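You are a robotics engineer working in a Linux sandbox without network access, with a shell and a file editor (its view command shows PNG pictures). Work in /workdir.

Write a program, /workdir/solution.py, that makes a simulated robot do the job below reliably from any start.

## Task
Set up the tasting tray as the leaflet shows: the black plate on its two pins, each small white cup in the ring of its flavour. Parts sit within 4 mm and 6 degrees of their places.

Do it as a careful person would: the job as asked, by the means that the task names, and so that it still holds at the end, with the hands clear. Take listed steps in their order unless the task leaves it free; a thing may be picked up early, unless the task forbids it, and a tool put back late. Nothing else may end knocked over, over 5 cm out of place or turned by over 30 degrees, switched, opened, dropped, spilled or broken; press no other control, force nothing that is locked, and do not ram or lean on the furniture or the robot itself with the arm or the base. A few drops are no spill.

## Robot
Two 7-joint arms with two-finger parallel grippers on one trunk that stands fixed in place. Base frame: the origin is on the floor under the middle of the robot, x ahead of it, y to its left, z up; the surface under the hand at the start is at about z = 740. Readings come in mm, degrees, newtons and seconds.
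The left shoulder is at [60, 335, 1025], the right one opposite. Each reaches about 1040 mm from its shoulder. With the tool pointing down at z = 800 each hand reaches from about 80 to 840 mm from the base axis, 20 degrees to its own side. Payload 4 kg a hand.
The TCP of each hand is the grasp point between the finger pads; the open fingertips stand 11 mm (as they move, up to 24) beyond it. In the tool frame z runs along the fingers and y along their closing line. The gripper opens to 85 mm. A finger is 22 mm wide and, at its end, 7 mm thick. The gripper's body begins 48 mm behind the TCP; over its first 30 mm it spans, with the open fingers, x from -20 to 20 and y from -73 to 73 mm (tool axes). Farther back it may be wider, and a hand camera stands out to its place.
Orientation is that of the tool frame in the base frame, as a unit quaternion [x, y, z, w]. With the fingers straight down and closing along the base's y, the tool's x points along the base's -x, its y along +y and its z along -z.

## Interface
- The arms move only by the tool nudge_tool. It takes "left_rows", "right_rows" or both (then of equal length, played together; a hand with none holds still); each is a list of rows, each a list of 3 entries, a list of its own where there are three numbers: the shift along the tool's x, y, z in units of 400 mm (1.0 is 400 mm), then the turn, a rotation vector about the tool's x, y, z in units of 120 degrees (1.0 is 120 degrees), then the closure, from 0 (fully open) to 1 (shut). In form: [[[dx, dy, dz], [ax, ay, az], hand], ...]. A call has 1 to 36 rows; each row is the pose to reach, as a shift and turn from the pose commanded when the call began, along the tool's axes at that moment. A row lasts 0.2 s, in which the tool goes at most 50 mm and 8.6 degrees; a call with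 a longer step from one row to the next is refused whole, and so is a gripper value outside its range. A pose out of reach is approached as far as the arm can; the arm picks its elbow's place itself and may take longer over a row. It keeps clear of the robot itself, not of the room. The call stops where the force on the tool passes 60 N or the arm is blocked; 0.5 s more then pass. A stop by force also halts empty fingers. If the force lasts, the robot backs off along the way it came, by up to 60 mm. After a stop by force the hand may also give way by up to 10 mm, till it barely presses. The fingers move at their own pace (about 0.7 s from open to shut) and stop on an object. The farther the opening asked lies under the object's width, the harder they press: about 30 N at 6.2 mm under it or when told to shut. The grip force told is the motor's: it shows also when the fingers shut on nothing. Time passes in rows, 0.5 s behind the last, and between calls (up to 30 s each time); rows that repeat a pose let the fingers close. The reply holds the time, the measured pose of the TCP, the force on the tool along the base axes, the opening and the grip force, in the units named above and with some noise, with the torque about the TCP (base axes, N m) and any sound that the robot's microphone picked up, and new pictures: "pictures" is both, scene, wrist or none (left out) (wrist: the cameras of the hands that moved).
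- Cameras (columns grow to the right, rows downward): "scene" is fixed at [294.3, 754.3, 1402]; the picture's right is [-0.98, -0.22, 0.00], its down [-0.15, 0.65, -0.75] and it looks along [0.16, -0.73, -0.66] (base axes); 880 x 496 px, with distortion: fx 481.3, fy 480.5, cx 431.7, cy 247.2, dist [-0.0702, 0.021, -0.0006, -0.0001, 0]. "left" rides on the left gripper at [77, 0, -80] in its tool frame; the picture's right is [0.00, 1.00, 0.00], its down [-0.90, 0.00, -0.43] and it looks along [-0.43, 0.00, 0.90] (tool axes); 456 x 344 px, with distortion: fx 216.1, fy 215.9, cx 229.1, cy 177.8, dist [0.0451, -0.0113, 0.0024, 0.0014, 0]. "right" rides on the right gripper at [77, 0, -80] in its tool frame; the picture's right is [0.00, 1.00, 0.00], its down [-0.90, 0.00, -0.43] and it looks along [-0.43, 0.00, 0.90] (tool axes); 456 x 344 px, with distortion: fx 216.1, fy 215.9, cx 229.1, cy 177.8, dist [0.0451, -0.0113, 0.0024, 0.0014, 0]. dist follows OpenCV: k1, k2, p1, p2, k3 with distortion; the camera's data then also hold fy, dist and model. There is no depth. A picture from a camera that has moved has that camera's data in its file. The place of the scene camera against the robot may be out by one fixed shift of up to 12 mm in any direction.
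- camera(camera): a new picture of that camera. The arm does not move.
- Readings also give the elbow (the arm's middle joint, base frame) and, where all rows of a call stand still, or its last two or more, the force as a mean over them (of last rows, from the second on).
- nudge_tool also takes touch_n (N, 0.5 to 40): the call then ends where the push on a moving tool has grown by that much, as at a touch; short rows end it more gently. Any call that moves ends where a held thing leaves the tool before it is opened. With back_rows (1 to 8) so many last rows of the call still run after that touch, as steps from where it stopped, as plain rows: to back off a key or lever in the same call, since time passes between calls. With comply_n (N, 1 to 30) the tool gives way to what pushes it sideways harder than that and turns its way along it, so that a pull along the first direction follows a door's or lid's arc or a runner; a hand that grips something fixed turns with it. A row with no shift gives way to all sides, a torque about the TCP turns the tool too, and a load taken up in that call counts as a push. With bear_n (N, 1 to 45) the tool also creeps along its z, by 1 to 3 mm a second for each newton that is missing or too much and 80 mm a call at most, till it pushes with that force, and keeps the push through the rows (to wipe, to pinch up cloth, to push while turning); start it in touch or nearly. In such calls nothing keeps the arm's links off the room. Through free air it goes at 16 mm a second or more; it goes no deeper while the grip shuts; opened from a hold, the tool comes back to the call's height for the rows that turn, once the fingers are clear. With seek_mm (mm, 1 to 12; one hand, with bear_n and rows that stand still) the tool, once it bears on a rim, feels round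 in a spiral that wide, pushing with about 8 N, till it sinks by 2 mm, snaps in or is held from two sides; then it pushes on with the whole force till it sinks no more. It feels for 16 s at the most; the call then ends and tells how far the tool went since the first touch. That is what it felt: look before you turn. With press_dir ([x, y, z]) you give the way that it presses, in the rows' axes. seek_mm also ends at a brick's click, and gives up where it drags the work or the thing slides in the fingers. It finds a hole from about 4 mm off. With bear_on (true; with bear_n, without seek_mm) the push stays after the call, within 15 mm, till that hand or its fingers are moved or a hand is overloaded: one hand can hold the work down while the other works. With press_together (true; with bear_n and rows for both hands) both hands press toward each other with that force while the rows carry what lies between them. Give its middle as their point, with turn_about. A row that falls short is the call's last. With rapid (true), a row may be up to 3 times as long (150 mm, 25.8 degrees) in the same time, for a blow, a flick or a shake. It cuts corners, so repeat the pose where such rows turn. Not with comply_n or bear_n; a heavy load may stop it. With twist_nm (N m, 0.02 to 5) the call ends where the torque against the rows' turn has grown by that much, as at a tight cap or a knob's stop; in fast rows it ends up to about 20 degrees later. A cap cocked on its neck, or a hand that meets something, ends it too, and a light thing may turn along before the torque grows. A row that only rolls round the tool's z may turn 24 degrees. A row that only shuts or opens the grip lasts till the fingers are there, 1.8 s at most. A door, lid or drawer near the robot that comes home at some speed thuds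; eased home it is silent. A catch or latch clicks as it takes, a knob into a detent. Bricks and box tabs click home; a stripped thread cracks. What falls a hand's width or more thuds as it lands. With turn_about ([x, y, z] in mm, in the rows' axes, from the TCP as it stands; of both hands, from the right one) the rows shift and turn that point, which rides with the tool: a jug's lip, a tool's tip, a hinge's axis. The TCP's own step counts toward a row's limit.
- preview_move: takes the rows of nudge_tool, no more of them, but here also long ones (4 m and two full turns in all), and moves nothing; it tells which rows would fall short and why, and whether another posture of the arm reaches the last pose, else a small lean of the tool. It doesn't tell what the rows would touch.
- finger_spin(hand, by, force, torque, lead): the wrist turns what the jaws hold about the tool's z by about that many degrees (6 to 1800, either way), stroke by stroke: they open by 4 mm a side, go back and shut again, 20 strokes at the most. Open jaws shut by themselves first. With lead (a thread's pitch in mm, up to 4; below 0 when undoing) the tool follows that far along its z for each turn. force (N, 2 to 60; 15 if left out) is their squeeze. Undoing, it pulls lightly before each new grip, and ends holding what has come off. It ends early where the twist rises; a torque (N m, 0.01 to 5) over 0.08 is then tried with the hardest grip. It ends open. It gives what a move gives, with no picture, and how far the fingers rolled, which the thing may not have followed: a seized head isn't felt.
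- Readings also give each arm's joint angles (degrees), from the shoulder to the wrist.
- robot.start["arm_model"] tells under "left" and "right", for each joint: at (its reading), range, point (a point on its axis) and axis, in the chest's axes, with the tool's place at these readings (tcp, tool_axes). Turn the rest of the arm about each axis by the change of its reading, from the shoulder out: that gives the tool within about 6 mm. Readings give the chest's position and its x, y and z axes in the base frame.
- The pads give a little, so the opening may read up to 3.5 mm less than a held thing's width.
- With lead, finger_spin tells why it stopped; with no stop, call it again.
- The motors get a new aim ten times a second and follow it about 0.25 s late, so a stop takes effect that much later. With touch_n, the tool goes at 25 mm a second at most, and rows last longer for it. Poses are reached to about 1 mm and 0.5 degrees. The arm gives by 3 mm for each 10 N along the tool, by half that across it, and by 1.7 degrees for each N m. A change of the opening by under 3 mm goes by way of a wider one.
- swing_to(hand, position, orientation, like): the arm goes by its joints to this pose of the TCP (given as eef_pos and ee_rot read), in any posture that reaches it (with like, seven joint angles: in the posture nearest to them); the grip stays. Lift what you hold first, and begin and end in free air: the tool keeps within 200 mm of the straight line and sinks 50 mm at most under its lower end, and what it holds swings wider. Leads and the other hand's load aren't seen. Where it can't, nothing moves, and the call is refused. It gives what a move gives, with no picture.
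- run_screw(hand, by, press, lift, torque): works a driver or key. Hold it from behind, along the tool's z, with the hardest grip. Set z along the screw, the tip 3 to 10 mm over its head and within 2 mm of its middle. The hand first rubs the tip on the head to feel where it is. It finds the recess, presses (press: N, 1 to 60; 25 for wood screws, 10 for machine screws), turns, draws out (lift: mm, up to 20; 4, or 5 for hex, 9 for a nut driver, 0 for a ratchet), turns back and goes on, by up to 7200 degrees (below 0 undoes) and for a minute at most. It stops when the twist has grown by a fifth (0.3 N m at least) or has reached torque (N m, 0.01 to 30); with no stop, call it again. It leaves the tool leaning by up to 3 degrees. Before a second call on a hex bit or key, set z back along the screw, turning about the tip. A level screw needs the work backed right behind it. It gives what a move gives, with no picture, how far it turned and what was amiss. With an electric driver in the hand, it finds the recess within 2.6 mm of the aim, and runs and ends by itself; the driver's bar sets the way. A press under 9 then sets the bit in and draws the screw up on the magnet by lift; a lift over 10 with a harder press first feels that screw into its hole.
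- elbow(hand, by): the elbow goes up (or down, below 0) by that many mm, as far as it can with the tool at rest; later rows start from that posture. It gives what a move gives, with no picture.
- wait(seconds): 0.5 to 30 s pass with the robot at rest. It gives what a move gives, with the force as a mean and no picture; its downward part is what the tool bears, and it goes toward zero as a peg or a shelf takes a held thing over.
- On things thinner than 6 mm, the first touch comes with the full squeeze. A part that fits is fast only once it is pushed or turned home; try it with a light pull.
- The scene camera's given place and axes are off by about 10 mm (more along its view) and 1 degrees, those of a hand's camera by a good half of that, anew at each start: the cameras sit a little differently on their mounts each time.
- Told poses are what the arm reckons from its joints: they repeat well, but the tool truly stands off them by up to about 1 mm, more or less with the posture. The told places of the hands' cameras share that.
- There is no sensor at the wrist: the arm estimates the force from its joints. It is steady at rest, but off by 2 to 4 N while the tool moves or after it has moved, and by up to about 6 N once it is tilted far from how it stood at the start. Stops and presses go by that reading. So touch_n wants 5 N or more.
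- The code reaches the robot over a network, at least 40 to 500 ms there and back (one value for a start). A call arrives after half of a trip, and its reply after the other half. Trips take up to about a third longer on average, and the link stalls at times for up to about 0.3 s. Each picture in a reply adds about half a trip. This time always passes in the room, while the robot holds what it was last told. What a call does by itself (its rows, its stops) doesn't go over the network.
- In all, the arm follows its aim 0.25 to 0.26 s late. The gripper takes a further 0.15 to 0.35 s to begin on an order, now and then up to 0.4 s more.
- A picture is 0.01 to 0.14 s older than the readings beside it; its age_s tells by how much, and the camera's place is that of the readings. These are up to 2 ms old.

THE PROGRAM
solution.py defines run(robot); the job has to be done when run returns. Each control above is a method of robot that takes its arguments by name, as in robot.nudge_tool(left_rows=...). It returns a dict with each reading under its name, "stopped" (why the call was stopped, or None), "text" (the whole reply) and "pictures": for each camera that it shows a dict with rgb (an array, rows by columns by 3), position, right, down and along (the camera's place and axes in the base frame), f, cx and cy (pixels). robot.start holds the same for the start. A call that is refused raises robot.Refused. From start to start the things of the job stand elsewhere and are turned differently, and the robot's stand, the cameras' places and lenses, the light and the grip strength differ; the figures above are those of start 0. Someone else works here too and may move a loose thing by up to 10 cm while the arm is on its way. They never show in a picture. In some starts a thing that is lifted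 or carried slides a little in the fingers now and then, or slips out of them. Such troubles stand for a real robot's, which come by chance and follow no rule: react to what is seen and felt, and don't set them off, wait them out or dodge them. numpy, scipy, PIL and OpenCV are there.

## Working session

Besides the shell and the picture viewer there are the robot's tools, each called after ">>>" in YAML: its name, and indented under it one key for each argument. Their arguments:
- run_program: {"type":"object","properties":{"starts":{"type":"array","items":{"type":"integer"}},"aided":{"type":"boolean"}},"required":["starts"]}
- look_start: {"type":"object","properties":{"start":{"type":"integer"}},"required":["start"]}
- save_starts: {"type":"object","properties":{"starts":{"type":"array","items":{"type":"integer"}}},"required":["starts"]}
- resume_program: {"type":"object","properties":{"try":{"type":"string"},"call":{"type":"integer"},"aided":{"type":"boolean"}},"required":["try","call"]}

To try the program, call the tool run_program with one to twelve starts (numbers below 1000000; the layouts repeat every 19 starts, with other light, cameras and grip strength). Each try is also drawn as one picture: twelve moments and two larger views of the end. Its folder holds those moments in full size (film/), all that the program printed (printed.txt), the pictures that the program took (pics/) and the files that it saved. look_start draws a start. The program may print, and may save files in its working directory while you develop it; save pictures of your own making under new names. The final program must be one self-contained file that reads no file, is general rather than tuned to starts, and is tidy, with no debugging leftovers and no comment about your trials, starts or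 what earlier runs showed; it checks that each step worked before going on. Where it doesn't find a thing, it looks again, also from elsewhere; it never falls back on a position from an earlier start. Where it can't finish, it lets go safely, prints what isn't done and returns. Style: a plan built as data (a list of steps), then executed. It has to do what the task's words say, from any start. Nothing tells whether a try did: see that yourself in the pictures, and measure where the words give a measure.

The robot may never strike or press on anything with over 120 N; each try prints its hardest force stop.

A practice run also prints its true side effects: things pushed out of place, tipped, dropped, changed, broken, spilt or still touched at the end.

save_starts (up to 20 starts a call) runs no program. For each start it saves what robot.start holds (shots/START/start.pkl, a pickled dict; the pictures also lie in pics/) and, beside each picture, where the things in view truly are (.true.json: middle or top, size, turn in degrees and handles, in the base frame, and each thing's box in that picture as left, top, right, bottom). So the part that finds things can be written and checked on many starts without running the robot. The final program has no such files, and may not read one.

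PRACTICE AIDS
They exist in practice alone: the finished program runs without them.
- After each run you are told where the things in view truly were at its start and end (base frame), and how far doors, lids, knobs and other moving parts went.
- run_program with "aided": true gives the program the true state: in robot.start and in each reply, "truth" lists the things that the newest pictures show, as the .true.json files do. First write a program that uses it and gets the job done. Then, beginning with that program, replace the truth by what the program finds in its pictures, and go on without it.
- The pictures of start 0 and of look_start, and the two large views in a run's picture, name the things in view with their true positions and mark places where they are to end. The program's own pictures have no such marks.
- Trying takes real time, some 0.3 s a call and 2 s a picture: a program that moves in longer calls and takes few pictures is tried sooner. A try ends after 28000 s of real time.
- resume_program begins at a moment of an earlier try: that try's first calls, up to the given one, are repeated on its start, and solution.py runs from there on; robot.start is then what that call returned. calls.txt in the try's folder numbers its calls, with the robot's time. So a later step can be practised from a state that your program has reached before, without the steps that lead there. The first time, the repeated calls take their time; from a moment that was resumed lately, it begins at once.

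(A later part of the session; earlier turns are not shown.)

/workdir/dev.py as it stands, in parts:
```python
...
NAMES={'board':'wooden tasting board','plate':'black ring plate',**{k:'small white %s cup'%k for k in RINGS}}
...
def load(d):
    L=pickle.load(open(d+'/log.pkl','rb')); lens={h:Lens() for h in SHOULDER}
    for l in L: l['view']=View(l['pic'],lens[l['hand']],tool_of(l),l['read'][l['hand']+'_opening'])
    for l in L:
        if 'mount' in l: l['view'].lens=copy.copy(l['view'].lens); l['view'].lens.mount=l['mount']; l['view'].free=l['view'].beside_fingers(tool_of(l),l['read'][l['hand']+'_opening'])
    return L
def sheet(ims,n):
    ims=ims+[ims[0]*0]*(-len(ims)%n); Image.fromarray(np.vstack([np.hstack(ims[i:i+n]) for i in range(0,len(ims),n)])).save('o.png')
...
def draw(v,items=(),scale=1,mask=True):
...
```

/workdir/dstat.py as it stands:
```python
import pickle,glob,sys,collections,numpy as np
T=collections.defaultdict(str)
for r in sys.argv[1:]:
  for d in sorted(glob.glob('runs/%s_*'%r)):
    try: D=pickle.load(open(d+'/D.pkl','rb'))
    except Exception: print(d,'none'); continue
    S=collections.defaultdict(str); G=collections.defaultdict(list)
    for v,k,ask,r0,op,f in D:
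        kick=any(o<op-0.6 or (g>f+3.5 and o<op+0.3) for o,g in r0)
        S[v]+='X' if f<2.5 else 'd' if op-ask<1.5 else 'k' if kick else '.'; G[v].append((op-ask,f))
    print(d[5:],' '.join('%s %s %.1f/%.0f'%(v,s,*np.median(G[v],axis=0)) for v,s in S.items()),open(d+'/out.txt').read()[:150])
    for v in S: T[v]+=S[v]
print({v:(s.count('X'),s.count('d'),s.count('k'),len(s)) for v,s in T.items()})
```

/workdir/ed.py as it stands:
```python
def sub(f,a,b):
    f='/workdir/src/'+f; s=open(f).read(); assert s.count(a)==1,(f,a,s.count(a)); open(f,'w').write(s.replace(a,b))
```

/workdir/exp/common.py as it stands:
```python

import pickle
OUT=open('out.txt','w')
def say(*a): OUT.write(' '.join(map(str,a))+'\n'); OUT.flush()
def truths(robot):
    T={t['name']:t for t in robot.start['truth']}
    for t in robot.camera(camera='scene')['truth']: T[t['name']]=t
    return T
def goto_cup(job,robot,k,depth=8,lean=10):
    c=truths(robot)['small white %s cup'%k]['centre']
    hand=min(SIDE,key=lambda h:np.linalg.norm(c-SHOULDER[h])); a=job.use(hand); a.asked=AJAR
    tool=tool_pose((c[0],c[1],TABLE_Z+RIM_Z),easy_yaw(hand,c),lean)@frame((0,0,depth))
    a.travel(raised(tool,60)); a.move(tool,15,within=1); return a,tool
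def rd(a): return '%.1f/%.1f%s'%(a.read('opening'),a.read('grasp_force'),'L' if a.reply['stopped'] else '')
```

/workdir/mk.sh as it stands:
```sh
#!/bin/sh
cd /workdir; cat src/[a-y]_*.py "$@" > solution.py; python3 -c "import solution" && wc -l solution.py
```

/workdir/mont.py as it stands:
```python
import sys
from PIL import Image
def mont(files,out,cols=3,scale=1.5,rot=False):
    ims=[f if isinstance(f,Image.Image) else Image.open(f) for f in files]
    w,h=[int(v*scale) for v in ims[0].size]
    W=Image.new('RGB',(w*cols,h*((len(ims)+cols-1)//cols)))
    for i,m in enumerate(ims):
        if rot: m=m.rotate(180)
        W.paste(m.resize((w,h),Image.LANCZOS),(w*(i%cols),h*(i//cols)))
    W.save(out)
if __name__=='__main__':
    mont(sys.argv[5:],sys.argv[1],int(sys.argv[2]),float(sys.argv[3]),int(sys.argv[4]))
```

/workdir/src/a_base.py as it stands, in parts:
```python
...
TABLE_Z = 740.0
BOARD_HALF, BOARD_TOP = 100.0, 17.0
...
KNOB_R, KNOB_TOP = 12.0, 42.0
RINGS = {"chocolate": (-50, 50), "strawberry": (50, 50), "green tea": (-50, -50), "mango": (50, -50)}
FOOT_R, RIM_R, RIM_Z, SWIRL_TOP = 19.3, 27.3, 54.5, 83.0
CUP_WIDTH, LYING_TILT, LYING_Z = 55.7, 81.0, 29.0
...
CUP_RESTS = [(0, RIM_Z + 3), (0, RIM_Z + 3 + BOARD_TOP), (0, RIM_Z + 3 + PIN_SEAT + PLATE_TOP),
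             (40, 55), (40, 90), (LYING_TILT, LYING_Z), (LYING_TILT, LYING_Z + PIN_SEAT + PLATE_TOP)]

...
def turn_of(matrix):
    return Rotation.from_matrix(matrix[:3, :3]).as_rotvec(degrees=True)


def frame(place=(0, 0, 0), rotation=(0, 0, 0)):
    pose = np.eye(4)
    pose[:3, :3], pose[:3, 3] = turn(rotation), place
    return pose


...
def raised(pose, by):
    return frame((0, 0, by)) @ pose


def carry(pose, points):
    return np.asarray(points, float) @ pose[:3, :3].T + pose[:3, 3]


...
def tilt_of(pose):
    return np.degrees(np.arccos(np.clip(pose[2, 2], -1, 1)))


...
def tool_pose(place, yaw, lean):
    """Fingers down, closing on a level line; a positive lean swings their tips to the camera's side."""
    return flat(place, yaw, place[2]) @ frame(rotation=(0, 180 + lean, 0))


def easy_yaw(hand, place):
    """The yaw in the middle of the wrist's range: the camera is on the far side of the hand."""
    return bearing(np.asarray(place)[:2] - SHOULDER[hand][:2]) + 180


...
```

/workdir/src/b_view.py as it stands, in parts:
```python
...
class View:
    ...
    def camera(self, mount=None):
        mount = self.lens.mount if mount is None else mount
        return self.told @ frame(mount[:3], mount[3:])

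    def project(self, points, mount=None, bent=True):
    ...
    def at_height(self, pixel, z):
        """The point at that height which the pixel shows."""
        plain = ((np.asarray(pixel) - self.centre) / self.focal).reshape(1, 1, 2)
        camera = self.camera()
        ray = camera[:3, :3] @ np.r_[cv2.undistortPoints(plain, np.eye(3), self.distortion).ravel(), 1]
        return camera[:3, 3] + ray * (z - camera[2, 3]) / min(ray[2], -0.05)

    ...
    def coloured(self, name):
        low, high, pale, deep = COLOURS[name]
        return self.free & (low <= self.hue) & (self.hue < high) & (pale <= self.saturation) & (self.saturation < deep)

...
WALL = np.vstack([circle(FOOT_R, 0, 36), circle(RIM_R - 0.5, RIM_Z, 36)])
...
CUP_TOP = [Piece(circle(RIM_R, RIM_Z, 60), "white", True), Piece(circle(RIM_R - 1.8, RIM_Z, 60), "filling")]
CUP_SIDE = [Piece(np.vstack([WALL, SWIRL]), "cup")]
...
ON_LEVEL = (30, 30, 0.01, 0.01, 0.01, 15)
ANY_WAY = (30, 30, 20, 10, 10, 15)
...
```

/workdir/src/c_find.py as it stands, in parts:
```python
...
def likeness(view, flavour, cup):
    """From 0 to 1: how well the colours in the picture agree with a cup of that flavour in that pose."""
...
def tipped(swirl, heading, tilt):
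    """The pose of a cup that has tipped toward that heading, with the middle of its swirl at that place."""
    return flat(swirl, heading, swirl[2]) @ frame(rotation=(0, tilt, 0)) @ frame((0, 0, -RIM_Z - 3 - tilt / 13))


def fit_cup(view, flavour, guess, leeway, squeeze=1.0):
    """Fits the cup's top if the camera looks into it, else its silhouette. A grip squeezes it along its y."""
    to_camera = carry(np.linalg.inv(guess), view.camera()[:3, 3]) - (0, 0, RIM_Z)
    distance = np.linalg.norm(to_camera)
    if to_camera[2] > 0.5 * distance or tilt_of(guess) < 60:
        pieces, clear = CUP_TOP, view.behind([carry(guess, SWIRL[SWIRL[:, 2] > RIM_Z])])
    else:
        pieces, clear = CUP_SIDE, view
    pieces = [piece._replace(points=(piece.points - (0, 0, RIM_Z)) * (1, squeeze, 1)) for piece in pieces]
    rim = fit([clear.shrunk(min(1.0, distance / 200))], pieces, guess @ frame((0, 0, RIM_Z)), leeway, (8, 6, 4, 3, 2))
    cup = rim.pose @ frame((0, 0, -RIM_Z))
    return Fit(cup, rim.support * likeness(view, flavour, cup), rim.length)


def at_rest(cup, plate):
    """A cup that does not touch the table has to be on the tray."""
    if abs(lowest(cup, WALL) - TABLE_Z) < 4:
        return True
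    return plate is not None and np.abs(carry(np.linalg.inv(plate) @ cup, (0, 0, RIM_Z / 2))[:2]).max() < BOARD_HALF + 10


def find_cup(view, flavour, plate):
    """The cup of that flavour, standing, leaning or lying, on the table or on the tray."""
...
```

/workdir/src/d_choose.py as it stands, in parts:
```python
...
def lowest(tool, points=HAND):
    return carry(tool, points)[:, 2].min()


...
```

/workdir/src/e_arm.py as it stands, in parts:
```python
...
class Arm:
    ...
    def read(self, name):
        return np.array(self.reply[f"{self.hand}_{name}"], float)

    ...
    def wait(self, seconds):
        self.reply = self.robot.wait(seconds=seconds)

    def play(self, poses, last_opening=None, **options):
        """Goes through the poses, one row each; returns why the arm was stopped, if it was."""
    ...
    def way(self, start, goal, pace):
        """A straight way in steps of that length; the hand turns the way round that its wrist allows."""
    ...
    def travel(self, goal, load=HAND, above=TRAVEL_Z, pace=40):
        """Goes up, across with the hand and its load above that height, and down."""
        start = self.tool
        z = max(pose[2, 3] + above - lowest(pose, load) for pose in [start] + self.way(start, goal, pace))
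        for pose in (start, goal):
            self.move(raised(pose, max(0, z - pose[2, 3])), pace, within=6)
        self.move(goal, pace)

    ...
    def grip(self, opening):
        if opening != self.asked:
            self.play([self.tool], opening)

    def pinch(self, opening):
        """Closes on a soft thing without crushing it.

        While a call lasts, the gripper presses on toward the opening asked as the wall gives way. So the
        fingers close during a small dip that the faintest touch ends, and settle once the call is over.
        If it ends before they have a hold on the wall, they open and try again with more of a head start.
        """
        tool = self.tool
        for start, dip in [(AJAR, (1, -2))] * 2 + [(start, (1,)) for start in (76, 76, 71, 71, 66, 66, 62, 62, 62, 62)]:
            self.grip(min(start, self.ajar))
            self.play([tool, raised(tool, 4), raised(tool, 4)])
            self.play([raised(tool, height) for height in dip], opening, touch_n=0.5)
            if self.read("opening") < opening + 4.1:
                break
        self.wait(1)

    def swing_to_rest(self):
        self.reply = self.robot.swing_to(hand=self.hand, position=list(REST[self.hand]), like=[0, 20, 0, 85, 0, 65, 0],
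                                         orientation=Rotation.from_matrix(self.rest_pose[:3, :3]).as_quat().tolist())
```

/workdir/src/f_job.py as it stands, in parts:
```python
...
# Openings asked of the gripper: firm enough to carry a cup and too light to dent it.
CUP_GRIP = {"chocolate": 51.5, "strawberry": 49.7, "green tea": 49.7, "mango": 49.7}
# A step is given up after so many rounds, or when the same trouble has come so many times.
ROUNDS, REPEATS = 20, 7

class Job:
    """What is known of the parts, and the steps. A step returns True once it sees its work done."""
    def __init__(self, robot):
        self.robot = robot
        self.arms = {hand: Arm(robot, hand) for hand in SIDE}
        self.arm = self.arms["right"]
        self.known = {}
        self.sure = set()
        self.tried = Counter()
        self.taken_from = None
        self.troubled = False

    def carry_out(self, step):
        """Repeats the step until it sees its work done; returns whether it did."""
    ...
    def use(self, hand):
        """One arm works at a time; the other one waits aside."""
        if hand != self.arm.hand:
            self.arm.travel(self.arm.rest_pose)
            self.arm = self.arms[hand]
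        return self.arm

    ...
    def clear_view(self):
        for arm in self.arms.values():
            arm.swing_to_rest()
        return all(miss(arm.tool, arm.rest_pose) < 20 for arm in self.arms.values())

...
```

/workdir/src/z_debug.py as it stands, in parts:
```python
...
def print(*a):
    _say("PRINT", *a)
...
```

>>> run_program:
  starts: [198,1,9]
  aided: true

```text
start 198: the program ran to its end; ended at 1358 s after 913 calls; force stops 0; side effects: taste chocolate broken; taste strawberry broken; taste green tea broken; taste mango broken; picture: runs/055_start198/film.png
truly, at the start (base frame, mm): wooden tasting board middle [581.0, 225.0, 767.0], turned 108.0 degrees; black ring plate middle [569.0, 506.0, 761.0], turned 129.0 degrees; small white chocolate cup middle [448.0, 40.0, 779.0], turned 135.0 degrees; small white strawberry cup middle [395.0, 261.0, 780.0], turned -124.0 degrees; small white green tea cup middle [595.0, -16.0, 781.0], turned 107.0 degrees; small white mango cup middle [425.0, -80.0, 782.0], turned 69.0 degrees; leaflet middle [855.0, 235.0, 873.0], turned -93.0 degrees
truly, at the end (base frame, mm): wooden tasting board middle [581.0, 225.0, 767.0], turned 108.0 degrees; black ring plate middle [569.0, 506.0, 761.0], turned 129.0 degrees; small white chocolate cup middle [450.0, 38.0, 779.0], turned 134.0 degrees; small white strawberry cup middle [397.0, 261.0, 780.0], turned -129.0 degrees; small white green tea cup middle [600.0, -14.0, 781.0], turned 112.0 degrees; small white mango cup middle [431.0, -75.0, 782.0], turned 63.0 degrees; black draw lever middle [554.0, -710.0, 812.0], turned -90.0 degrees; steel draw valve middle [490.0, -710.0, 770.0], turned -90.0 degrees; cream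 draw lever middle [554.0, -770.0, 812.0], turned -90.0 degrees; steel draw valve middle [490.0, -770.0, 770.0], turned -90.0 degrees; green drying board middle [490.0, -770.0, 750.0], turned -90.0 degrees; brown draw lever middle [554.0, -830.0, 812.0], turned -90.0 degrees; leaflet middle [855.0, 235.0, 873.0], turned -93.0 degrees

start 1: the program ran to its end; ended at 1183 s after 745 calls; force stops 0; side effects: taste strawberry broken; taste mango broken; picture: runs/055_start1/film.png
truly, at the start (base frame, mm): wooden tasting board middle [684.0, 129.0, 767.0], turned -115.0 degrees; black ring plate middle [610.0, 473.0, 761.0], turned -8.0 degrees; small white chocolate cup middle [481.0, 116.0, 779.0], turned -93.0 degrees; small white strawberry cup middle [724.0, -246.0, 780.0], turned -29.0 degrees; small white green tea cup middle [623.0, -296.0, 781.0], turned -169.0 degrees; small white mango cup middle [788.0, -119.0, 782.0], turned -151.0 degrees
truly, at the end (base frame, mm): wooden tasting board middle [684.0, 129.0, 767.0], turned -115.0 degrees; black ring plate middle [610.0, 473.0, 761.0], turned -8.0 degrees; small white chocolate cup middle [482.0, 116.0, 779.0], turned -90.0 degrees; small white strawberry cup middle [736.0, -245.0, 780.0], turned -28.0 degrees; small white green tea cup middle [687.0, -352.0, 781.0], turned -166.0 degrees; small white mango cup middle [798.0, -117.0, 782.0], turned -154.0 degrees

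start 9: the program ran to its end; ended at 1647 s after 917 calls; force stops 0; side effects: taste strawberry broken; taste green tea broken; picture: runs/055_start9/film.png
truly, at the start (base frame, mm): wooden tasting board middle [461.0, 255.0, 767.0], turned 4.0 degrees; black ring plate middle [533.0, 529.0, 761.0], turned -46.0 degrees; small white chocolate cup middle [781.0, -76.0, 779.0], turned 175.0 degrees; small white strawberry cup middle [425.0, 1.0, 780.0], turned -69.0 degrees; small white green tea cup middle [736.0, 179.0, 781.0], turned -168.0 degrees; small white mango cup middle [566.0, 71.0, 782.0], turned 50.0 degrees
truly, at the end (base frame, mm): wooden tasting board middle [461.0, 255.0, 767.0], turned 4.0 degrees; black ring plate middle [533.0, 529.0, 761.0], turned -46.0 degrees; small white chocolate cup middle [791.0, -73.0, 779.0], turned 173.0 degrees; small white strawberry cup middle [429.0, -2.0, 780.0], turned -69.0 degrees; small white green tea cup middle [750.0, 176.0, 781.0], turned -166.0 degrees; small white mango cup middle [570.0, 71.0, 782.0], turned 54.0 degrees; spoon carton middle [920.0, -160.0, 770.0], turned -96.0 degrees; leaflet middle [913.0, 266.0, 873.0], turned -90.0 degrees
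```

```bash
cd /workdir && python3 dstat.py 055
```

```text
055_start1 stop ......................... 2.2/10 near ........................ 2.2/10 up ........................ 2.2/10 two1 .X.k..k.X...kkk......... 2.2/11 two2 ...k.k.Xd.k...........k. 2.2/11 
055_start198 stop ..d.......d......k............... 2.2/12 near ......................k.k........ 2.2/12 up ................k.....k.......... 2.2/12 two1 ....k.......k....X.....k........ 2.2/12 two2 .Xkkd..d.X.k..k...X...k......... 2.2/12 
055_start9 stop .................................. 2.2/11 near .................d................ 2.2/11 up .........d....................... 2.2/11 two1 ..k.k.k..k....kkkk............... 2.2/11 two2 ..........k...k.X.kk............. 2.2/11 
{'stop': (0, 2, 1, 92), 'near': (0, 1, 2, 91), 'up': (0, 1, 2, 90), 'two1': (3, 0, 16, 89), 'two2': (5, 3, 13, 89)}
```

```bash
cd /workdir && python3 - <<'E'
import pickle,glob
for d in sorted(glob.glob('runs/055_*')):
    D=pickle.load(open(d+'/D.pkl','rb')); print(d)
    for k in ('mango','green tea','strawberry','chocolate'):
        R=[x for x in D if x[1]==k]
        print(' ',k[:5],' '.join('%.0f'%x[2] for x in R[::3]),'|',' '.join('%s:%.1f>%.1f/%.0f'%(x[0][0]+x[0][-1],x[3][0][0],x[4],x[5]) for x in R[:8]))
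    S=[x for x in D if x[0] in('stop','near','up')]
    print('  late',sum(x[3][0][0]-x[2]>4.1 for x in S),len(S))
    for v,k,ask,r0,op,f in S:
        if op-ask<1.5 or any(o<op-0.6 or (g>f+3.5 and o<op+0.3) for o,g in r0): print('   !',v,k[:5],'%.1f'%ask,r0,op,f)
E
```

```text
runs/055_start1
  mango 50 49 49 37 36 35 35 35 35 35 35 35 35 | sp:54.3>52.0/8 nr:52.0>51.5/9 up:53.6>51.2/8 t1:51.2>51.2/9 t2:50.7>51.2/8 sp:51.2>51.2/9 nr:51.2>50.7/9 up:51.2>50.4/12
  green 50 | t2:49.9>49.9/0
  straw 50 49 38 37 37 37 37 37 37 37 37 37 37 | sp:55.1>51.5/8 nr:51.5>51.5/8 up:52.5>51.2/8 t1:49.9>49.1/0 t2:40.0>40.0/7 sp:41.1>40.0/8 nr:40.0>39.5/8 up:40.0>39.5/10
  choco 52 52 52 52 52 51 51 51 51 51 51 51 51 51 | t2:54.3>54.3/13 sp:54.3>54.3/12 nr:54.3>54.1/11 up:54.1>54.1/12 t1:54.1>54.1/11 t2:54.1>54.1/12 sp:54.3>54.1/12 nr:54.3>54.1/11
  late 9 73
runs/055_start198
  mango 50 50 49 49 43 42 42 41 41 40 40 40 40 40 | sp:52.0>52.0/10 nr:52.0>52.0/9 up:52.8>52.0/9 t1:52.0>52.0/9 t2:52.0>51.6/11 sp:51.6>51.6/9 nr:51.6>51.2/11 up:54.8>51.2/10
  green 50 50 50 42 41 40 40 40 40 40 40 40 40 40 | nr:52.4>52.4/12 up:52.4>52.0/12 t1:52.4>52.0/12 t2:52.4>52.4/12 sp:52.0>52.0/12 nr:52.4>52.0/12 up:52.0>52.0/12 t1:52.0>52.0/12
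  straw 50 49 49 44 43 39 38 38 38 38 38 38 38 38 | nr:52.4>52.0/12 up:51.2>51.6/10 t1:51.6>51.6/10 t2:51.6>51.6/11 sp:50.4>51.2/7 nr:50.8>51.2/8 up:51.2>51.2/7 t1:49.2>49.2/0
  choco 52 51 51 50 50 50 50 50 50 50 50 50 49 49 | nr:53.2>53.2/8 up:53.2>53.2/8 t1:53.2>53.2/8 t2:53.2>53.2/9 sp:53.2>52.8/12 nr:52.8>52.8/12 up:52.8>52.8/13 t1:52.8>52.8/12
  late 3 99
   ! stop mango 44.5 [(46.4, 6.2), (45.2, 5.9), (45.2, 6.1)] 45.2 6.4
   ! stop green 42.5 [(43.6, 5.8), (43.6, 4.9), (43.6, 5.0)] 43.6 5.8
   ! up straw 49.7 [(51.2, 13.5), (51.6, 9.8), (51.6, 9.6)] 51.6 9.9
   ! stop straw 49.4 [(50.4, 7.5), (51.2, 6.6), (51.2, 6.6)] 51.2 6.7
   ! near straw 37.8 [(39.6, 19.1), (40.4, 11.6), (40.4, 12.4)] 40.4 12.1
   ! up straw 37.8 [(40.0, 17.7), (40.0, 13.8), (40.0, 14.3)] 40.0 14.1
   ! near choco 51.5 [(53.2, 12.6), (53.2, 7.3), (53.2, 7.8)] 53.2 8.1
runs/055_start9
  mango 50 50 50 49 49 49 48 48 48 47 47 47 47 47 | sp:52.5>52.5/9 nr:51.5>52.0/10 up:52.5>52.0/9 t1:52.5>52.0/8 t2:52.0>52.0/10 sp:52.8>52.0/10 nr:52.0>51.5/9 up:52.5>51.5/11
  green 50 50 49 48 48 47 47 47 47 47 47 47 47 47 | up:52.8>52.5/11 t1:52.5>52.0/12 t2:52.5>52.0/11 sp:52.8>52.0/11 nr:52.5>51.5/11 up:49.9>50.7/7 t1:49.9>50.4/8 t2:50.4>50.4/11
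  straw 50 44 44 44 44 44 44 44 44 44 44 44 43 43 | t2:49.9>49.7/0 sp:47.3>47.3/5 nr:47.3>46.3/8 up:46.8>46.0/10 t1:46.0>46.0/11 t2:45.5>46.0/11 sp:46.3>46.0/11 nr:46.3>46.0/11
  choco 52 52 51 51 51 51 51 51 51 51 51 51 51 51 | sp:54.9>54.3/12 nr:54.9>54.3/12 up:54.3>54.3/12 t1:54.1>54.1/11 t2:53.6>53.6/11 sp:54.1>53.6/9 nr:53.6>53.6/12 up:54.1>53.6/9
  late 1 101
   ! up green 49.3 [(49.9, 5.0), (50.7, 6.8), (50.7, 7.2)] 50.7 7.0
   ! near straw 45.2 [(47.3, 7.4), (46.3, 7.6), (46.3, 7.5)] 46.3 7.5
```

```bash
cd /workdir && cat > exp/e19.py <<'E'
def run(robot):
    job=Job(robot); job.clear_view()
    def call(ops,poses,**kw):
        t=a.reply['time']; st=[np.linalg.inv(a.tool)@p for p in poses]
        a.reply=robot.nudge_tool(**{a.hand+'_rows':[[(s[:3,3]/400).tolist(),(turn_of(s)/120).tolist(),max(0,1-o/85.3)] for s,o in zip(st,ops)]},**kw)
        return a.reply['time']-t
    res={}
    for hand,x,y in (('left',450,40),('left',395,260),('left',650,100),('right',525,-20),('right',700,-250),('right',420,-200)):
        a=job.use(hand); a.asked=76; tool=tool_pose((x,y,900),easy_yaw(hand,(x,y)),0); a.travel(tool)
        rolled=lambda z,r: raised(tool,z)@frame(rotation=(0,0,r))
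        for v,pre,end,kw in (('dip',[rolled(0,0),rolled(4,0)],rolled(1,0),dict(touch_n=0.5)),
                         ('long',[rolled(-2,0),rolled(5,0)],rolled(0,0),dict(touch_n=0.5)),
                         ('roll',[rolled(0,0),rolled(0,4)],rolled(0,0),dict(twist_nm=0.02)),
                         ('both',[rolled(0,0),rolled(4,3)],rolled(1,0),dict(twist_nm=0.02,touch_n=0.5))):
            for i in range(3):
                call([76]*4,[pre[0]]*2+[pre[1]]*2)
                try: t=call([49.7],[end],**kw); res.setdefault(v,[]).append('%.0f%s'%(10*t,'' if a.reply['stopped'] else 'N'))
                except robot.Refused as e: res[v]=[str(e)]
    for v in res: say(v,*res[v])
E
./mk.sh exp/common.py exp/e19.py
```

```text
1182 solution.py
```

>>> run_program:
  starts: [198,107]
  aided: true

```text
start 198: the program ran to its end; ended at 218 s after 155 calls; force stops 0; side effects: none; picture: runs/056_start198/film.png
truly, at the start (base frame, mm): wooden tasting board middle [581.0, 225.0, 767.0], turned 108.0 degrees; black ring plate middle [569.0, 506.0, 761.0], turned 129.0 degrees; small white chocolate cup middle [448.0, 40.0, 779.0], turned 135.0 degrees; small white strawberry cup middle [395.0, 261.0, 780.0], turned -124.0 degrees; small white green tea cup middle [595.0, -16.0, 781.0], turned 107.0 degrees; small white mango cup middle [425.0, -80.0, 782.0], turned 69.0 degrees; leaflet middle [855.0, 235.0, 873.0], turned -93.0 degrees
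truly, at the end (base frame, mm): wooden tasting board middle [581.0, 225.0, 767.0], turned 108.0 degrees; black ring plate middle [569.0, 506.0, 761.0], turned 129.0 degrees; small white chocolate cup middle [448.0, 40.0, 779.0], turned 135.0 degrees; small white strawberry cup middle [395.0, 261.0, 780.0], turned -124.0 degrees; small white green tea cup middle [595.0, -16.0, 781.0], turned 107.0 degrees; small white mango cup middle [425.0, -80.0, 782.0], turned 69.0 degrees

start 107: the program ran to its end; ended at 252 s after 154 calls; force stops 0; side effects: none; picture: runs/056_start107/film.png
truly, at the start (base frame, mm): wooden tasting board middle [570.0, 222.0, 767.0], turned 85.0 degrees; black ring plate middle [594.0, 614.0, 761.0], turned 3.0 degrees; small white chocolate cup middle [525.0, -22.0, 779.0], turned 86.0 degrees; small white strawberry cup middle [376.0, 64.0, 780.0], turned -1.0 degrees; small white green tea cup middle [552.0, 61.0, 781.0], turned 159.0 degrees; small white mango cup middle [365.0, 318.0, 782.0], turned -50.0 degrees
truly, at the end (base frame, mm): wooden tasting board middle [570.0, 222.0, 767.0], turned 85.0 degrees; black ring plate middle [594.0, 614.0, 761.0], turned 3.0 degrees; small white chocolate cup middle [525.0, -22.0, 779.0], turned 86.0 degrees; small white strawberry cup middle [376.0, 64.0, 780.0], turned -1.0 degrees; small white green tea cup middle [552.0, 61.0, 781.0], turned 159.0 degrees; small white mango cup middle [365.0, 318.0, 782.0], turned -50.0 degrees
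```

```bash
cd /workdir && cat runs/056_*/out.txt
```

```text
dip 10 13 12 11 13 10 12 13 12 19 16 14 13 16 15N 15 12 16N
long 11 12 11 12 10 13 12 11 12 13 14 14 14 13 15 21 14 12
roll 15N 15N 15N 15N 12 15N 15N 15N 15N 15N 15N 15N 15N 15N 15N 15N 15N 15
both 10 10 11 11 11 11 11 11 10 15 13 13 13 15 11 12 14N 13
dip 12 11 13 14 17 11 15 14N 12 11 9 10 10 11 10 11 11 8
long 11 11 12 11 10 10 14 13 11 9 9 10 11 9 9 8 9 9
roll 13N 13N 9 13N 11 9 14N 11 13N 10 9 14 9 13N 10 13N 11 10
both 12 10 12 13 9 11 11 14 11 10 9 10 9 8 9 9 8 8
```

```bash
cd /workdir && cp -r src src_v2 && python3 - <<'E'
from ed import sub
s=open('src/e_arm.py').read()
a=s.index('    def pinch('); b=s.index('    def swing_to_rest')
s=s[:a]+'''    def pinch(self, opening):
        """Closes on a soft thing without crushing it.

        While a call's rows last, the gripper presses on as the wall gives way. So the fingers start to
        close during a small dip that the faintest touch ends, and settle while the arm waits.
        """
        low, high = raised(self.tool, -3), raised(self.tool, 4) @ frame(rotation=(0, 0, 3))
        self.play([low, low, high, high])
        self.play([raised(low, 2)], opening, touch_n=0.5, twist_nm=0.02)
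        self.wait(2)

'''+s[b:]
open('src/e_arm.py','w').write(s)
sub('f_job.py','''        arm = self.arm
        if name in RINGS:
            arm.pinch(CUP_GRIP[name])
        else:
            arm.grip(0)
        if not arm.holds or abs(arm.read("opening") - CUP_GRIP.get(name, 2 * KNOB_R)) > 6:
''','''        arm = self.arm
        if name in RINGS:
            arm.pinch(self.cup_grip[name])
            self.cup_grip[name] = min(self.cup_grip[name], arm.read("opening") - LEAST_SQUEEZE)
        else:
            arm.grip(0)
        if not arm.holds or abs(arm.read("opening") - self.cup_grip.get(name, 2 * KNOB_R)) > 6:
''')
sub('f_job.py','''"mango": 49.7}
''','''"mango": 49.7}
LEAST_SQUEEZE = 2.0
''')
sub('f_job.py','''        self.tried = Counter()
''','''        self.tried = Counter()
        self.cup_grip = dict(CUP_GRIP)
''')
E
grep -n "DROP\|PRINT" runs/047_start193/out.txt | head; cat exp/drop.py; python3 - <<'E'
exec(open('dev.py').read())
L=load('runs/047_start193')
for i in range(38,50):
    l=L[i]; t=l['truth'].get(NAMES['strawberry']); print(i,l['tag'],t and (t['centre'],t.get('tilt'),t['yaw']))
sheet([draw(L[i]['view'],mask=False) for i in (39,40,41,43,45,47)],3)
E
```

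```text
27:PRINT put the plate on its pins: it has moved
73:DROP chocolate 12
74:PRINT put the chocolate cup in its ring: the right arm was stopped: dropped on purpose
132:DROP strawberry 8
133:PRINT put the strawberry cup in its ring: the left arm was stopped: dropped on purpose
166:PRINT put the strawberry cup in its ring: the strawberry cannot be made out from close by
193:PRINT put the strawberry cup in its ring: not found: strawberry
219:PRINT put the strawberry cup in its ring: not found: strawberry
246:PRINT put the strawberry cup in its ring: not found: strawberry
291:PRINT put the strawberry cup in its ring: the strawberry cannot be made out from close by

# practice only: lets go of parts on the way
_rng=np.random.default_rng(); _todo={}
def _g2(j,n,held,t,_o=Job.give):
    _J['name']=n; _J['final']=t.final
    try: return _o(j,n,held,t)
    finally: _J['name']=None
Job.give=_g2
def _pl2(a,poses,last=None,_o=Arm.play,**k):
    n=_J.get('name')
    if n and _J['final'] and not k and last is None and len(poses)>5 and apart(a.tool,poses[-1])>80 and a.holds and _todo.setdefault(n,_rng.random()<P_DROP[n=='plate']):
        _todo[n]=False
        i=int(_rng.uniform(*WHEN)*len(poses)); poses=poses[:i+4]
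        ops=[a.asked]*i+[a.read('opening')+10]*4
        rows=[[(s[:3,3]/400).tolist(),(turn_of(s)/120).tolist(),1-o/FULL_OPEN] for s,o in zip(np.linalg.inv(a.tool)@poses,ops)]
        a.reply=a.robot.nudge_tool(**{a.hand+'_rows':rows}); a.wait(0.5)
        _say('DROP',n,i); return 'dropped on purpose'
    return _o(a,poses,last,**k)
Arm.play=_pl2
P_DROP=(0.5,0.3); WHEN=(0.05,1.0)
38 locate/look_at ([318.0, -156.0, 780.0], 0, -149.0)
39 bring_toward/take ([318.0, -156.0, 780.0], 0, -149.0)
40 bring_toward/take ([318.0, -156.0, 780.0], 0, -149.0)
41 give/check_hold ([318.0, -156.0, 872.0], 0, -150.0)
42 locate/look_at ([402.0, 69.0, 808.0], 60, 146.0)
43 locate/survey ([402.0, 69.0, 808.0], 60, 146.0)
44 locate/survey ([402.0, 69.0, 808.0], 60, 146.0)
45 locate/survey ([402.0, 69.0, 808.0], 60, 146.0)
46 locate/survey ([402.0, 69.0, 808.0], 60, 146.0)
47 locate/look_at ([402.0, 69.0, 808.0], 60, 146.0)
48 locate/survey ([402.0, 69.0, 808.0], 60, 146.0)
49 locate/survey ([402.0, 69.0, 808.0], 60, 146.0)
```

View /workdir/o.png

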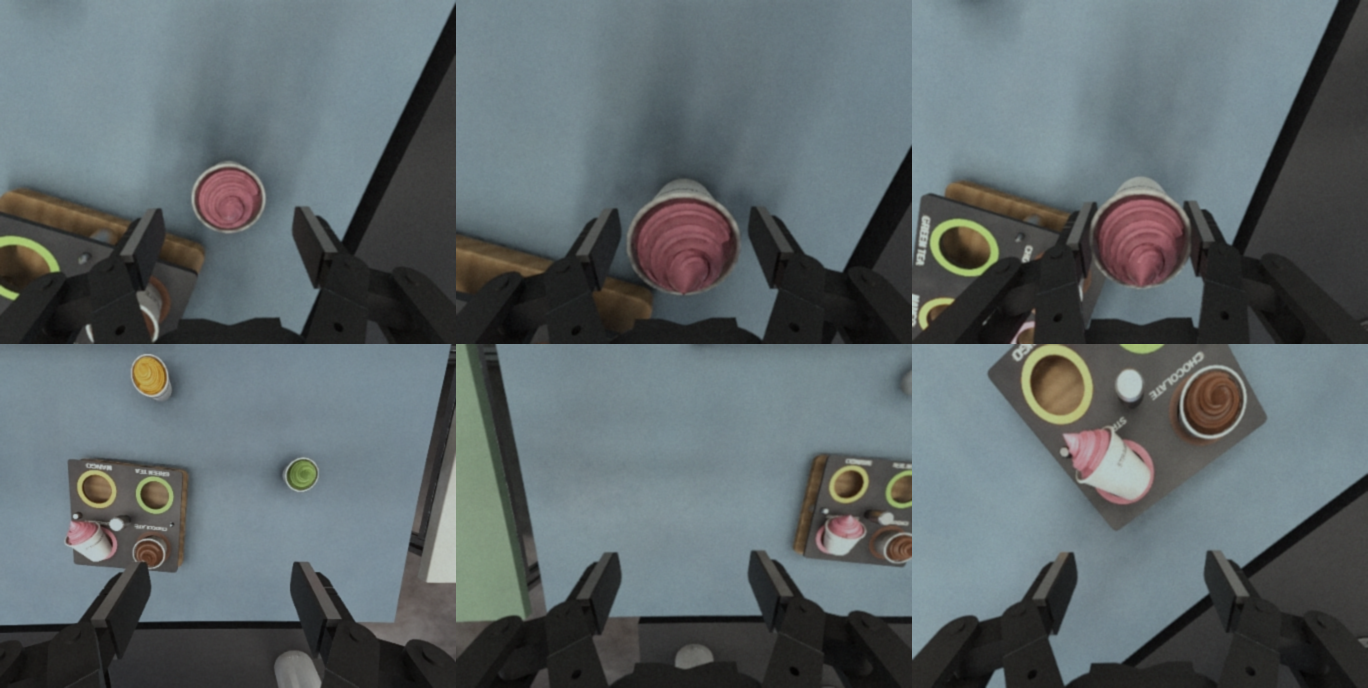

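```bash
cd /workdir && cat t5.py; nproc; python3 - <<'E'
from ed import sub
sub('a_base.py','''             (40, 55), (40, 90), (LYING_TILT''','''             (40, 55), (40, 90), (60, 82), (LYING_TILT''')
sub('c_find.py','''    """A cup that does not touch the table has to be on the tray."""
    if abs(lowest(cup, WALL) - TABLE_Z) < 4:
        return True
    return plate is not None and np.abs(carry(np.linalg.inv(plate) @ cup, (0, 0, RIM_Z / 2))[:2]).max() < BOARD_HALF + 10
''','''    """A cup is either on the table beside the tray, or off the table and on the tray."""
    out = np.inf if plate is None else np.abs(carry(np.linalg.inv(plate) @ cup, (0, 0, RIM_Z / 2))[:2]).max()
    if abs(lowest(cup, WALL) - TABLE_Z) < 4:
        return out > BOARD_HALF - 10
    return lowest(cup, WALL) > TABLE_Z and out < BOARD_HALF + 10
''')
exec(open('dev.py').read())
L=load('runs/047_start193')
for i in [i for i in range(43,75) if NAMES['strawberry'] in L[i]['truth']]:
    l=L[i]; t=l['truth'][NAMES['strawberry']]; f=find_cup(l['view'],'strawberry',l['known'].get('plate'))
    if f or 'look' in l['tag']: print(i,l['tag'],f and ('%.2f'%f.support,carry(f.pose,(0,0,41))-t['centre'],'%.0f'%tilt_of(f.pose)))
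E
```

```text
from dev import *
import json,time
for s in range(19):
    T={}
    for f in glob.glob('shots/%d/**/*.true.json'%s,recursive=True):
        j=json.load(open(f)); j=j if isinstance(j,list) else j.get('things',j)
        for t in j: T[t['name']]=t
    if not all(n in T for n in NAMES.values()): print(s,'missing',[k for k,n in NAMES.items() if n not in T]); continue
    K={k:flat(T[n]['centre'],T[n]['yaw']) for k,n in NAMES.items()}; o=[]; t0=time.time()
    for k in ['plate',*RINGS]:
        place=raised(K['board'],40) if k=='plate' else ring_of(K['plate'],k)
        a=grasps(K,k,K[k],LEANS,('left',) if k=='plate' else tuple(SIDE)); b=grasps(K,k,place,LEANS); t=best_trip(a,b,True)
        o.append('%s%d c%.0f'%(t.hand[0],round(180-tilt_of(t.take.tool)),t.cost) if t else 'NONE(%d,%d)'%(len(a),len(b)))
        K[k]=place
    v=[round(180-tilt_of(vantage('right',K['plate'][:3,3],tw))) for tw in(-90,0,90)]
    print(s,*o,v,'%.1f'%(time.time()-t0))
2
43 locate/survey ('0.43', array([ -4.36,  11.82, -13.43]), '55')
45 locate/survey ('0.36', array([ 5.58, -0.5 ,  2.15]), '58')
47 locate/look_at None
50 locate/survey ('0.42', array([-0.68, -0.64,  3.46]), '59')
52 locate/look_at None
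53 locate/look_at None
65 locate/look_at None
66 locate/survey ('0.39', array([ 0.58, -2.2 ,  5.57]), '58')
```

```bash
cd /workdir && python3 - <<'E'
exec(open('dev.py').read())
L=load('runs/047_start193'); ims=[]
good=find_cup(L[50]['view'],'strawberry',L[50]['known']['plate']).pose
for i in (47,52,65):
    l=L[i]; view=l['view']; flavour='strawberry'; t=l['truth'][NAMES[flavour]]
    print(i,'good like %.2f'%likeness(view,flavour,good)); f=fit_cup(view,flavour,good,ANY_WAY); print('  fit %.2f'%f.support,carry(f.pose,(0,0,41))-t['centre'],tilt_of(f.pose))
    tinted = cv2.morphologyEx(view.coloured(flavour).astype(np.uint8), cv2.MORPH_OPEN, np.ones((7, 7), np.uint8))
    _, _, blobs, middles = cv2.connectedComponentsWithStats(tinted)
    for middle in middles[1 + np.argsort(-blobs[1:, cv2.CC_STAT_AREA])[:4]]:
        for tilt,z in CUP_RESTS:
            guesses = [tipped(view.at_height(middle, TABLE_Z + z), heading, tilt) for heading in range(0, 360, 20 if tilt else 360)]
            alike = [likeness(view, flavour, guess) for guess in guesses]
            if max(alike)>0.25:
                f=fit_cup(view, flavour, guesses[np.argmax(alike)], ON_LEVEL); print('  ',middle,tilt,z,'%.2f %.2f'%(max(alike),f.support),carry(f.pose,(0,0,41))-t['centre'])
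    im=draw(view,[(good,CUP_SIDE+CUP_TOP[:1])],mask=False); ims.append(im)
sheet(ims,3)
E
```

```text
47 good like 0.62
  fit 0.42 [-0.14  1.04  3.01] 60.57248609874865
   [177.66 105.92] 0 57.5 0.58 0.05 [ 18.07   4.61 -27.  ]
   [177.66 105.92] 0 74.5 0.53 0.05 [ 19.56   6.4  -10.  ]
   [177.66 105.92] 0 103.5 0.40 0.04 [ 9.91  2.04 19.  ]
   [177.66 105.92] 40 55 0.58 0.10 [ 33.15   5.31 -28.  ]
   [177.66 105.92] 40 90 0.53 0.10 [8.86 4.96 7.  ]
   [177.66 105.92] 60 82 0.48 0.44 [-0.03  0.97  3.44]
   [177.66 105.92] 81.0 29.0 0.51 0.11 [ 45.51  18.49 -42.56]
   [177.66 105.92] 81.0 75.0 0.43 0.00 [ 33.25 -10.55   3.44]
   [228.5 107.5] 81.0 29.0 0.27 0.01 [-26.76 -55.33 -42.56]
52 good like 0.76
  fit 0.56 [-1.42  0.43  3.57] 60.608575734248475
   [274.96  84.08] 0 57.5 0.63 0.06 [ 22.11   0.57 -27.  ]
   [274.96  84.08] 0 74.5 0.57 0.05 [ 15.67   2.24 -10.  ]
   [274.96  84.08] 0 103.5 0.42 0.05 [ 2.61  5.45 19.  ]
   [274.96  84.08] 40 55 0.66 0.21 [ 13.78   9.99 -28.  ]
   [274.96  84.08] 40 90 0.63 0.14 [ 8.57 -0.86  7.  ]
   [274.96  84.08] 60 82 0.59 0.54 [-1.15  0.33  3.44]
   [274.96  84.08] 81.0 29.0 0.43 0.00 [ 45.42  -9.67 -42.56]
   [274.96  84.08] 81.0 75.0 0.47 0.00 [ 33.2  -10.66   3.44]
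   [220.43 101.07] 81.0 29.0 0.30 0.03 [-17.43   4.41 -42.56]
   [259.5 141.5] 81.0 29.0 0.27 0.02 [-13.69 -11.79 -42.56]
65 good like 0.77
  fit 0.52 [-1.55  0.69  3.66] 60.553304793978654
   [273.81  84.5 ] 0 57.5 0.64 0.07 [ 21.99   0.22 -27.  ]
   [273.81  84.5 ] 0 74.5 0.59 0.06 [ 15.78   2.6  -10.  ]
   [273.81  84.5 ] 0 103.5 0.43 0.05 [ 6.24  6.06 19.  ]
   [273.81  84.5 ] 40 55 0.67 0.23 [ 13.47   9.57 -28.  ]
   [273.81  84.5 ] 40 90 0.64 0.14 [ 9.11 -2.15  7.  ]
   [273.81  84.5 ] 60 82 0.62 0.56 [-1.35  0.66  3.44]
   [273.81  84.5 ] 81.0 29.0 0.43 0.00 [ 45.12  -9.57 -42.56]
   [273.81  84.5 ] 81.0 75.0 0.49 0.00 [ 33.03 -10.34   3.44]
   [218.89 102.54] 81.0 29.0 0.30 0.03 [-17.2    4.51 -42.56]
   [259.61 141.6 ] 81.0 29.0 0.26 0.02 [-14.67 -11.57 -42.56]
```

```bash
cd /workdir && python3 - <<'E'
exec(open('dev.py').read())
L=load('runs/047_start193')
_f=fit_cup
def fit_cup(v,fl,g,lw,*a):
    f=_f(v,fl,g,lw,*a)
    if lw==ANY_WAY: print('  ',f.support,f.length,tilt_of(f.pose),carry(f.pose,(0,0,41))-t['centre'],lowest(f.pose,WALL),at_rest(f.pose,l['known'].get('plate')))
    return f
for i in (47,52,65):
    l=L[i]; t=l['truth'][NAMES['strawberry']]; print(i,l['known']['plate'][:3,3],find_cup(l['view'],'strawberry',l['known'].get('plate')))
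E
```

```text
   0.07881783966627173 66.92484 81.99102916435673 [ 54.24  16.97 -39.37] 743.8073906552373 False
   0.0479289945247102 25.203032 53.41402640140449 [-2.35  3.21 11.96] 780.046656653992 True
47 [428.99  11.69 780.  ] None
   0.1967363060678739 93.42926 46.35115248104185 [ 6.11  9.25 -4.63] 761.1081569345902 True
   0.08453486816950508 40.611156 61.68184446321737 [-5.18 -0.06 18.31] 789.8683367787083 True
52 [428.99  11.69 780.  ] None
   0.2075777764989407 97.41781 44.09748148517239 [ 7.16  9.81 -5.3 ] 759.823851707324 True
   0.07632794493232657 33.14582 60.58366195746278 [-3.69 -0.87 13.84] 784.8964389967674 True
65 [428.99  11.69 780.  ] None
```

```bash
cd /workdir && python3 - <<'E'
from ed import sub
sub('c_find.py','or tilt_of(guess) < 60:','or tilt_of(guess) < 50:')
E
cat > reg.py <<'E'
import sys,time
exec(open('dev.py').read().replace('/workdir/src/',sys.argv[1]+'/'))
import collections
C=collections.Counter(); bad=[]
for d in sys.argv[2:]:
    L=load(d)
    for i,l in enumerate(L):
        if 'locate/look_at' not in l['tag']: continue
        cam=l['view'].camera()
        for k in RINGS:
            t=l['truth'].get(NAMES[k]); f=find_cup(l['view'],k,l['known'].get('plate'))
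            central=t and np.linalg.norm(l['view'].project(np.array(t['centre'],float))-(228,110))<70
            kind='tipped' if t and t.get('tilt',0)>10 else 'upright'
            if f:
                ok=t and np.linalg.norm(carry(f.pose,(0,0,41))-t['centre'])<9 and abs(tilt_of(f.pose)-t.get('tilt',0))<15
                C[kind,'ok' if ok else 'wrong']+=1
                if not ok: bad.append((d[5:],i,k[:4],'%.2f'%f.support,bool(central),t and t.get('tilt')))
            elif central: C[kind,'missed']+=1; bad.append((d[5:],i,k[:4],'miss',t.get('tilt')))
print(dict(C)); print(bad[:24])
E
R="runs/047_start19[0358] runs/047_start20[0357] $(ls -d runs/04[1-6]_start*)"; (python3 reg.py src_v2 $R > r1.txt 2>&1 &); python3 reg.py src $R; sleep 5; cat r1.txt
```

```text
Still running in the background as job /tmp/bash_jobs.1000/faa60a5a3c15 (pid 10756).
```

```bash
cat /tmp/bash_jobs.1000/faa60a5a3c15/stdout; tail -3 /tmp/bash_jobs.1000/faa60a5a3c15/stderr
```

```text
{('upright', 'ok'): 363, ('upright', 'wrong'): 28, ('tipped', 'missed'): 15, ('upright', 'missed'): 6, ('tipped', 'ok'): 41}
[('047_start193', 38, 'choc', '0.53', False, 0), ('047_start193', 38, 'gree', '0.46', False, 0), ('047_start193', 42, 'choc', '0.52', False, 0), ('047_start193', 47, 'stra', 'miss', 60), ('047_start193', 52, 'stra', 'miss', 60), ('047_start193', 53, 'stra', 'miss', 60), ('047_start193', 65, 'stra', 'miss', 60), ('047_start193', 77, 'stra', 'miss', 60), ('047_start193', 89, 'stra', 'miss', 60), ('047_start193', 98, 'stra', 'miss', 60), ('047_start193', 107, 'stra', 'miss', 60), ('047_start193', 108, 'stra', 'miss', 60), ('047_start193', 113, 'stra', 'miss', 60), ('047_start193', 125, 'stra', 'miss', 60), ('047_start193', 137, 'stra', 'miss', 60), ('047_start193', 149, 'stra', 'miss', 60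), ('047_start195', 44, 'mang', '0.36', False, 0), ('047_start195', 64, 'choc', '0.66', False, 0), ('047_start195', 65, 'gree', '0.63', False, 0), ('047_start195', 72, 'stra', '0.44', False, 0), ('047_start195', 77, 'stra', '0.51', False, 0), ('047_start198', 22, 'choc', '0.53', True, 0), ('047_start198', 46, 'choc', 'miss', 0), ('047_start198', 56, 'choc', 'miss', 0)]
{('upright', 'ok'): 361, ('upright', 'wrong'): 40, ('tipped', 'missed'): 14, ('tipped', 'ok'): 42}
[('047_start193', 38, 'choc', '0.47', False, 0), ('047_start193', 38, 'gree', '0.46', False, 0), ('047_start193', 42, 'choc', '0.52', False, 0), ('047_start193', 47, 'stra', 'miss', 60), ('047_start193', 52, 'stra', 'miss', 60), ('047_start193', 53, 'stra', 'miss', 60), ('047_start193', 65, 'stra', 'miss', 60), ('047_start193', 77, 'stra', 'miss', 60), ('047_start193', 89, 'stra', 'miss', 60), ('047_start193', 98, 'stra', 'miss', 60), ('047_start193', 107, 'stra', 'miss', 60), ('047_start193', 108, 'stra', 'miss', 60), ('047_start193', 113, 'stra', 'miss', 60), ('047_start193', 125, 'stra', 'miss', 60), ('047_start193', 137, 'stra', 'miss', 60), ('047_start193', 149, 'stra', 'miss', 60), ('047_start195', 44, 'mang', '0.36', False, 0), ('047_start195', 59, 'choc', '0.33', False, 0), ('047_start195', 64, 'choc', '0.66', False, 0), ('047_start195', 65, 'gree', '0.63', False, 0), ('047_start195', 72, 'stra', '0.44', False, 0), ('047_start195', 76, 'choc', '0.34', False, 0), ('047_start195', 77, 'stra', '0.49', False, 0), ('047_start198', 22, 'choc', '0.53', True, 0)]
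```

```bash
cd /workdir && python3 - <<'E'
exec(open('dev.py').read())
L=load('runs/047_start193')
for d,cases in (('193',((38,'chocolate'),(38,'green tea'),(42,'chocolate'))),('195',((44,'mango'),(64,'chocolate'),(65,'green tea'),(72,'strawberry'))),('198',((22,'chocolate'),))):
    M=L if d=='193' else load('runs/047_start'+d)
    for i,k in cases:
        l=M[i]; f=find_cup(l['view'],k,l['known'].get('plate')); t=l['truth'][NAMES[k]]; print(d,i,k,t['centre'],carry(f.pose,(0,0,41))-t['centre'],'%.0f'%tilt_of(f.pose),l['view'].project(np.array(t['centre'],float)))
_f=fit_cup
def fit_cup(v,fl,g,lw,*a):
    f=_f(v,fl,g,lw,*a)
    if f.support>0.15 or lw==ANY_WAY: print('  ',lw==ANY_WAY,'%.2f %d %.0f'%(f.support,f.length,tilt_of(f.pose)),carry(f.pose,(0,0,41))-t['centre'],carry(np.linalg.inv(g), v.camera()[:3, 3]) - (0, 0, RIM_Z))
    return f
for i in (47,52):
    l=L[i]; t=l['truth'][NAMES['strawberry']]; print(i,find_cup(l['view'],'strawberry',l['known'].get('plate')))
E
```

```text
193 38 chocolate [374.0, -33.0, 795.0] [ 2.72 11.19  5.55] 61 [151.65   2.33]
193 38 green tea [510.0, -301.0, 781.0] [ 27.65 -22.97 -15.56] 81 [437.4   51.68]
193 42 chocolate [373.0, -34.0, 795.0] [3.12 9.93 5.74] 53 [162.63   9.88]
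195 44 mango [610.0, -24.0, 782.0] [  9.98   9.68 -16.56] 81 [232.16   3.85]
195 64 chocolate [542.0, 227.0, 795.0] [-7.2  11.69 16.44] 81 [23.46 71.8 ]
195 65 green tea [442.0, 220.0, 797.0] [-7.81  9.41 14.44] 81 [22.34 78.83]
195 72 strawberry [549.0, 127.0, 796.0] [11.88  1.86  1.22] 77 [158.59   3.22]
198 22 chocolate [449.0, 41.0, 779.0] [-3.39 -3.9   2.7 ] 30 [227.74 127.12]
   True 0.12 108 42 [ 5.07 -2.62 35.65] [-161.22  -14.89  118.4 ]
   True 0.08 66 82 [ 54.24  16.97 -39.37] [-239.48   29.39   99.68]
47 None
   False 0.21 70 40 [ 13.78   9.99 -28.  ] [-183.42   -4.66  135.13]
   True 0.19 113 50 [-1.66  2.6  30.6 ] [-159.63   11.61  109.4 ]
   True 0.20 93 46 [ 6.11  9.25 -4.63] [-188.04   -3.17  131.25]
52 None
```

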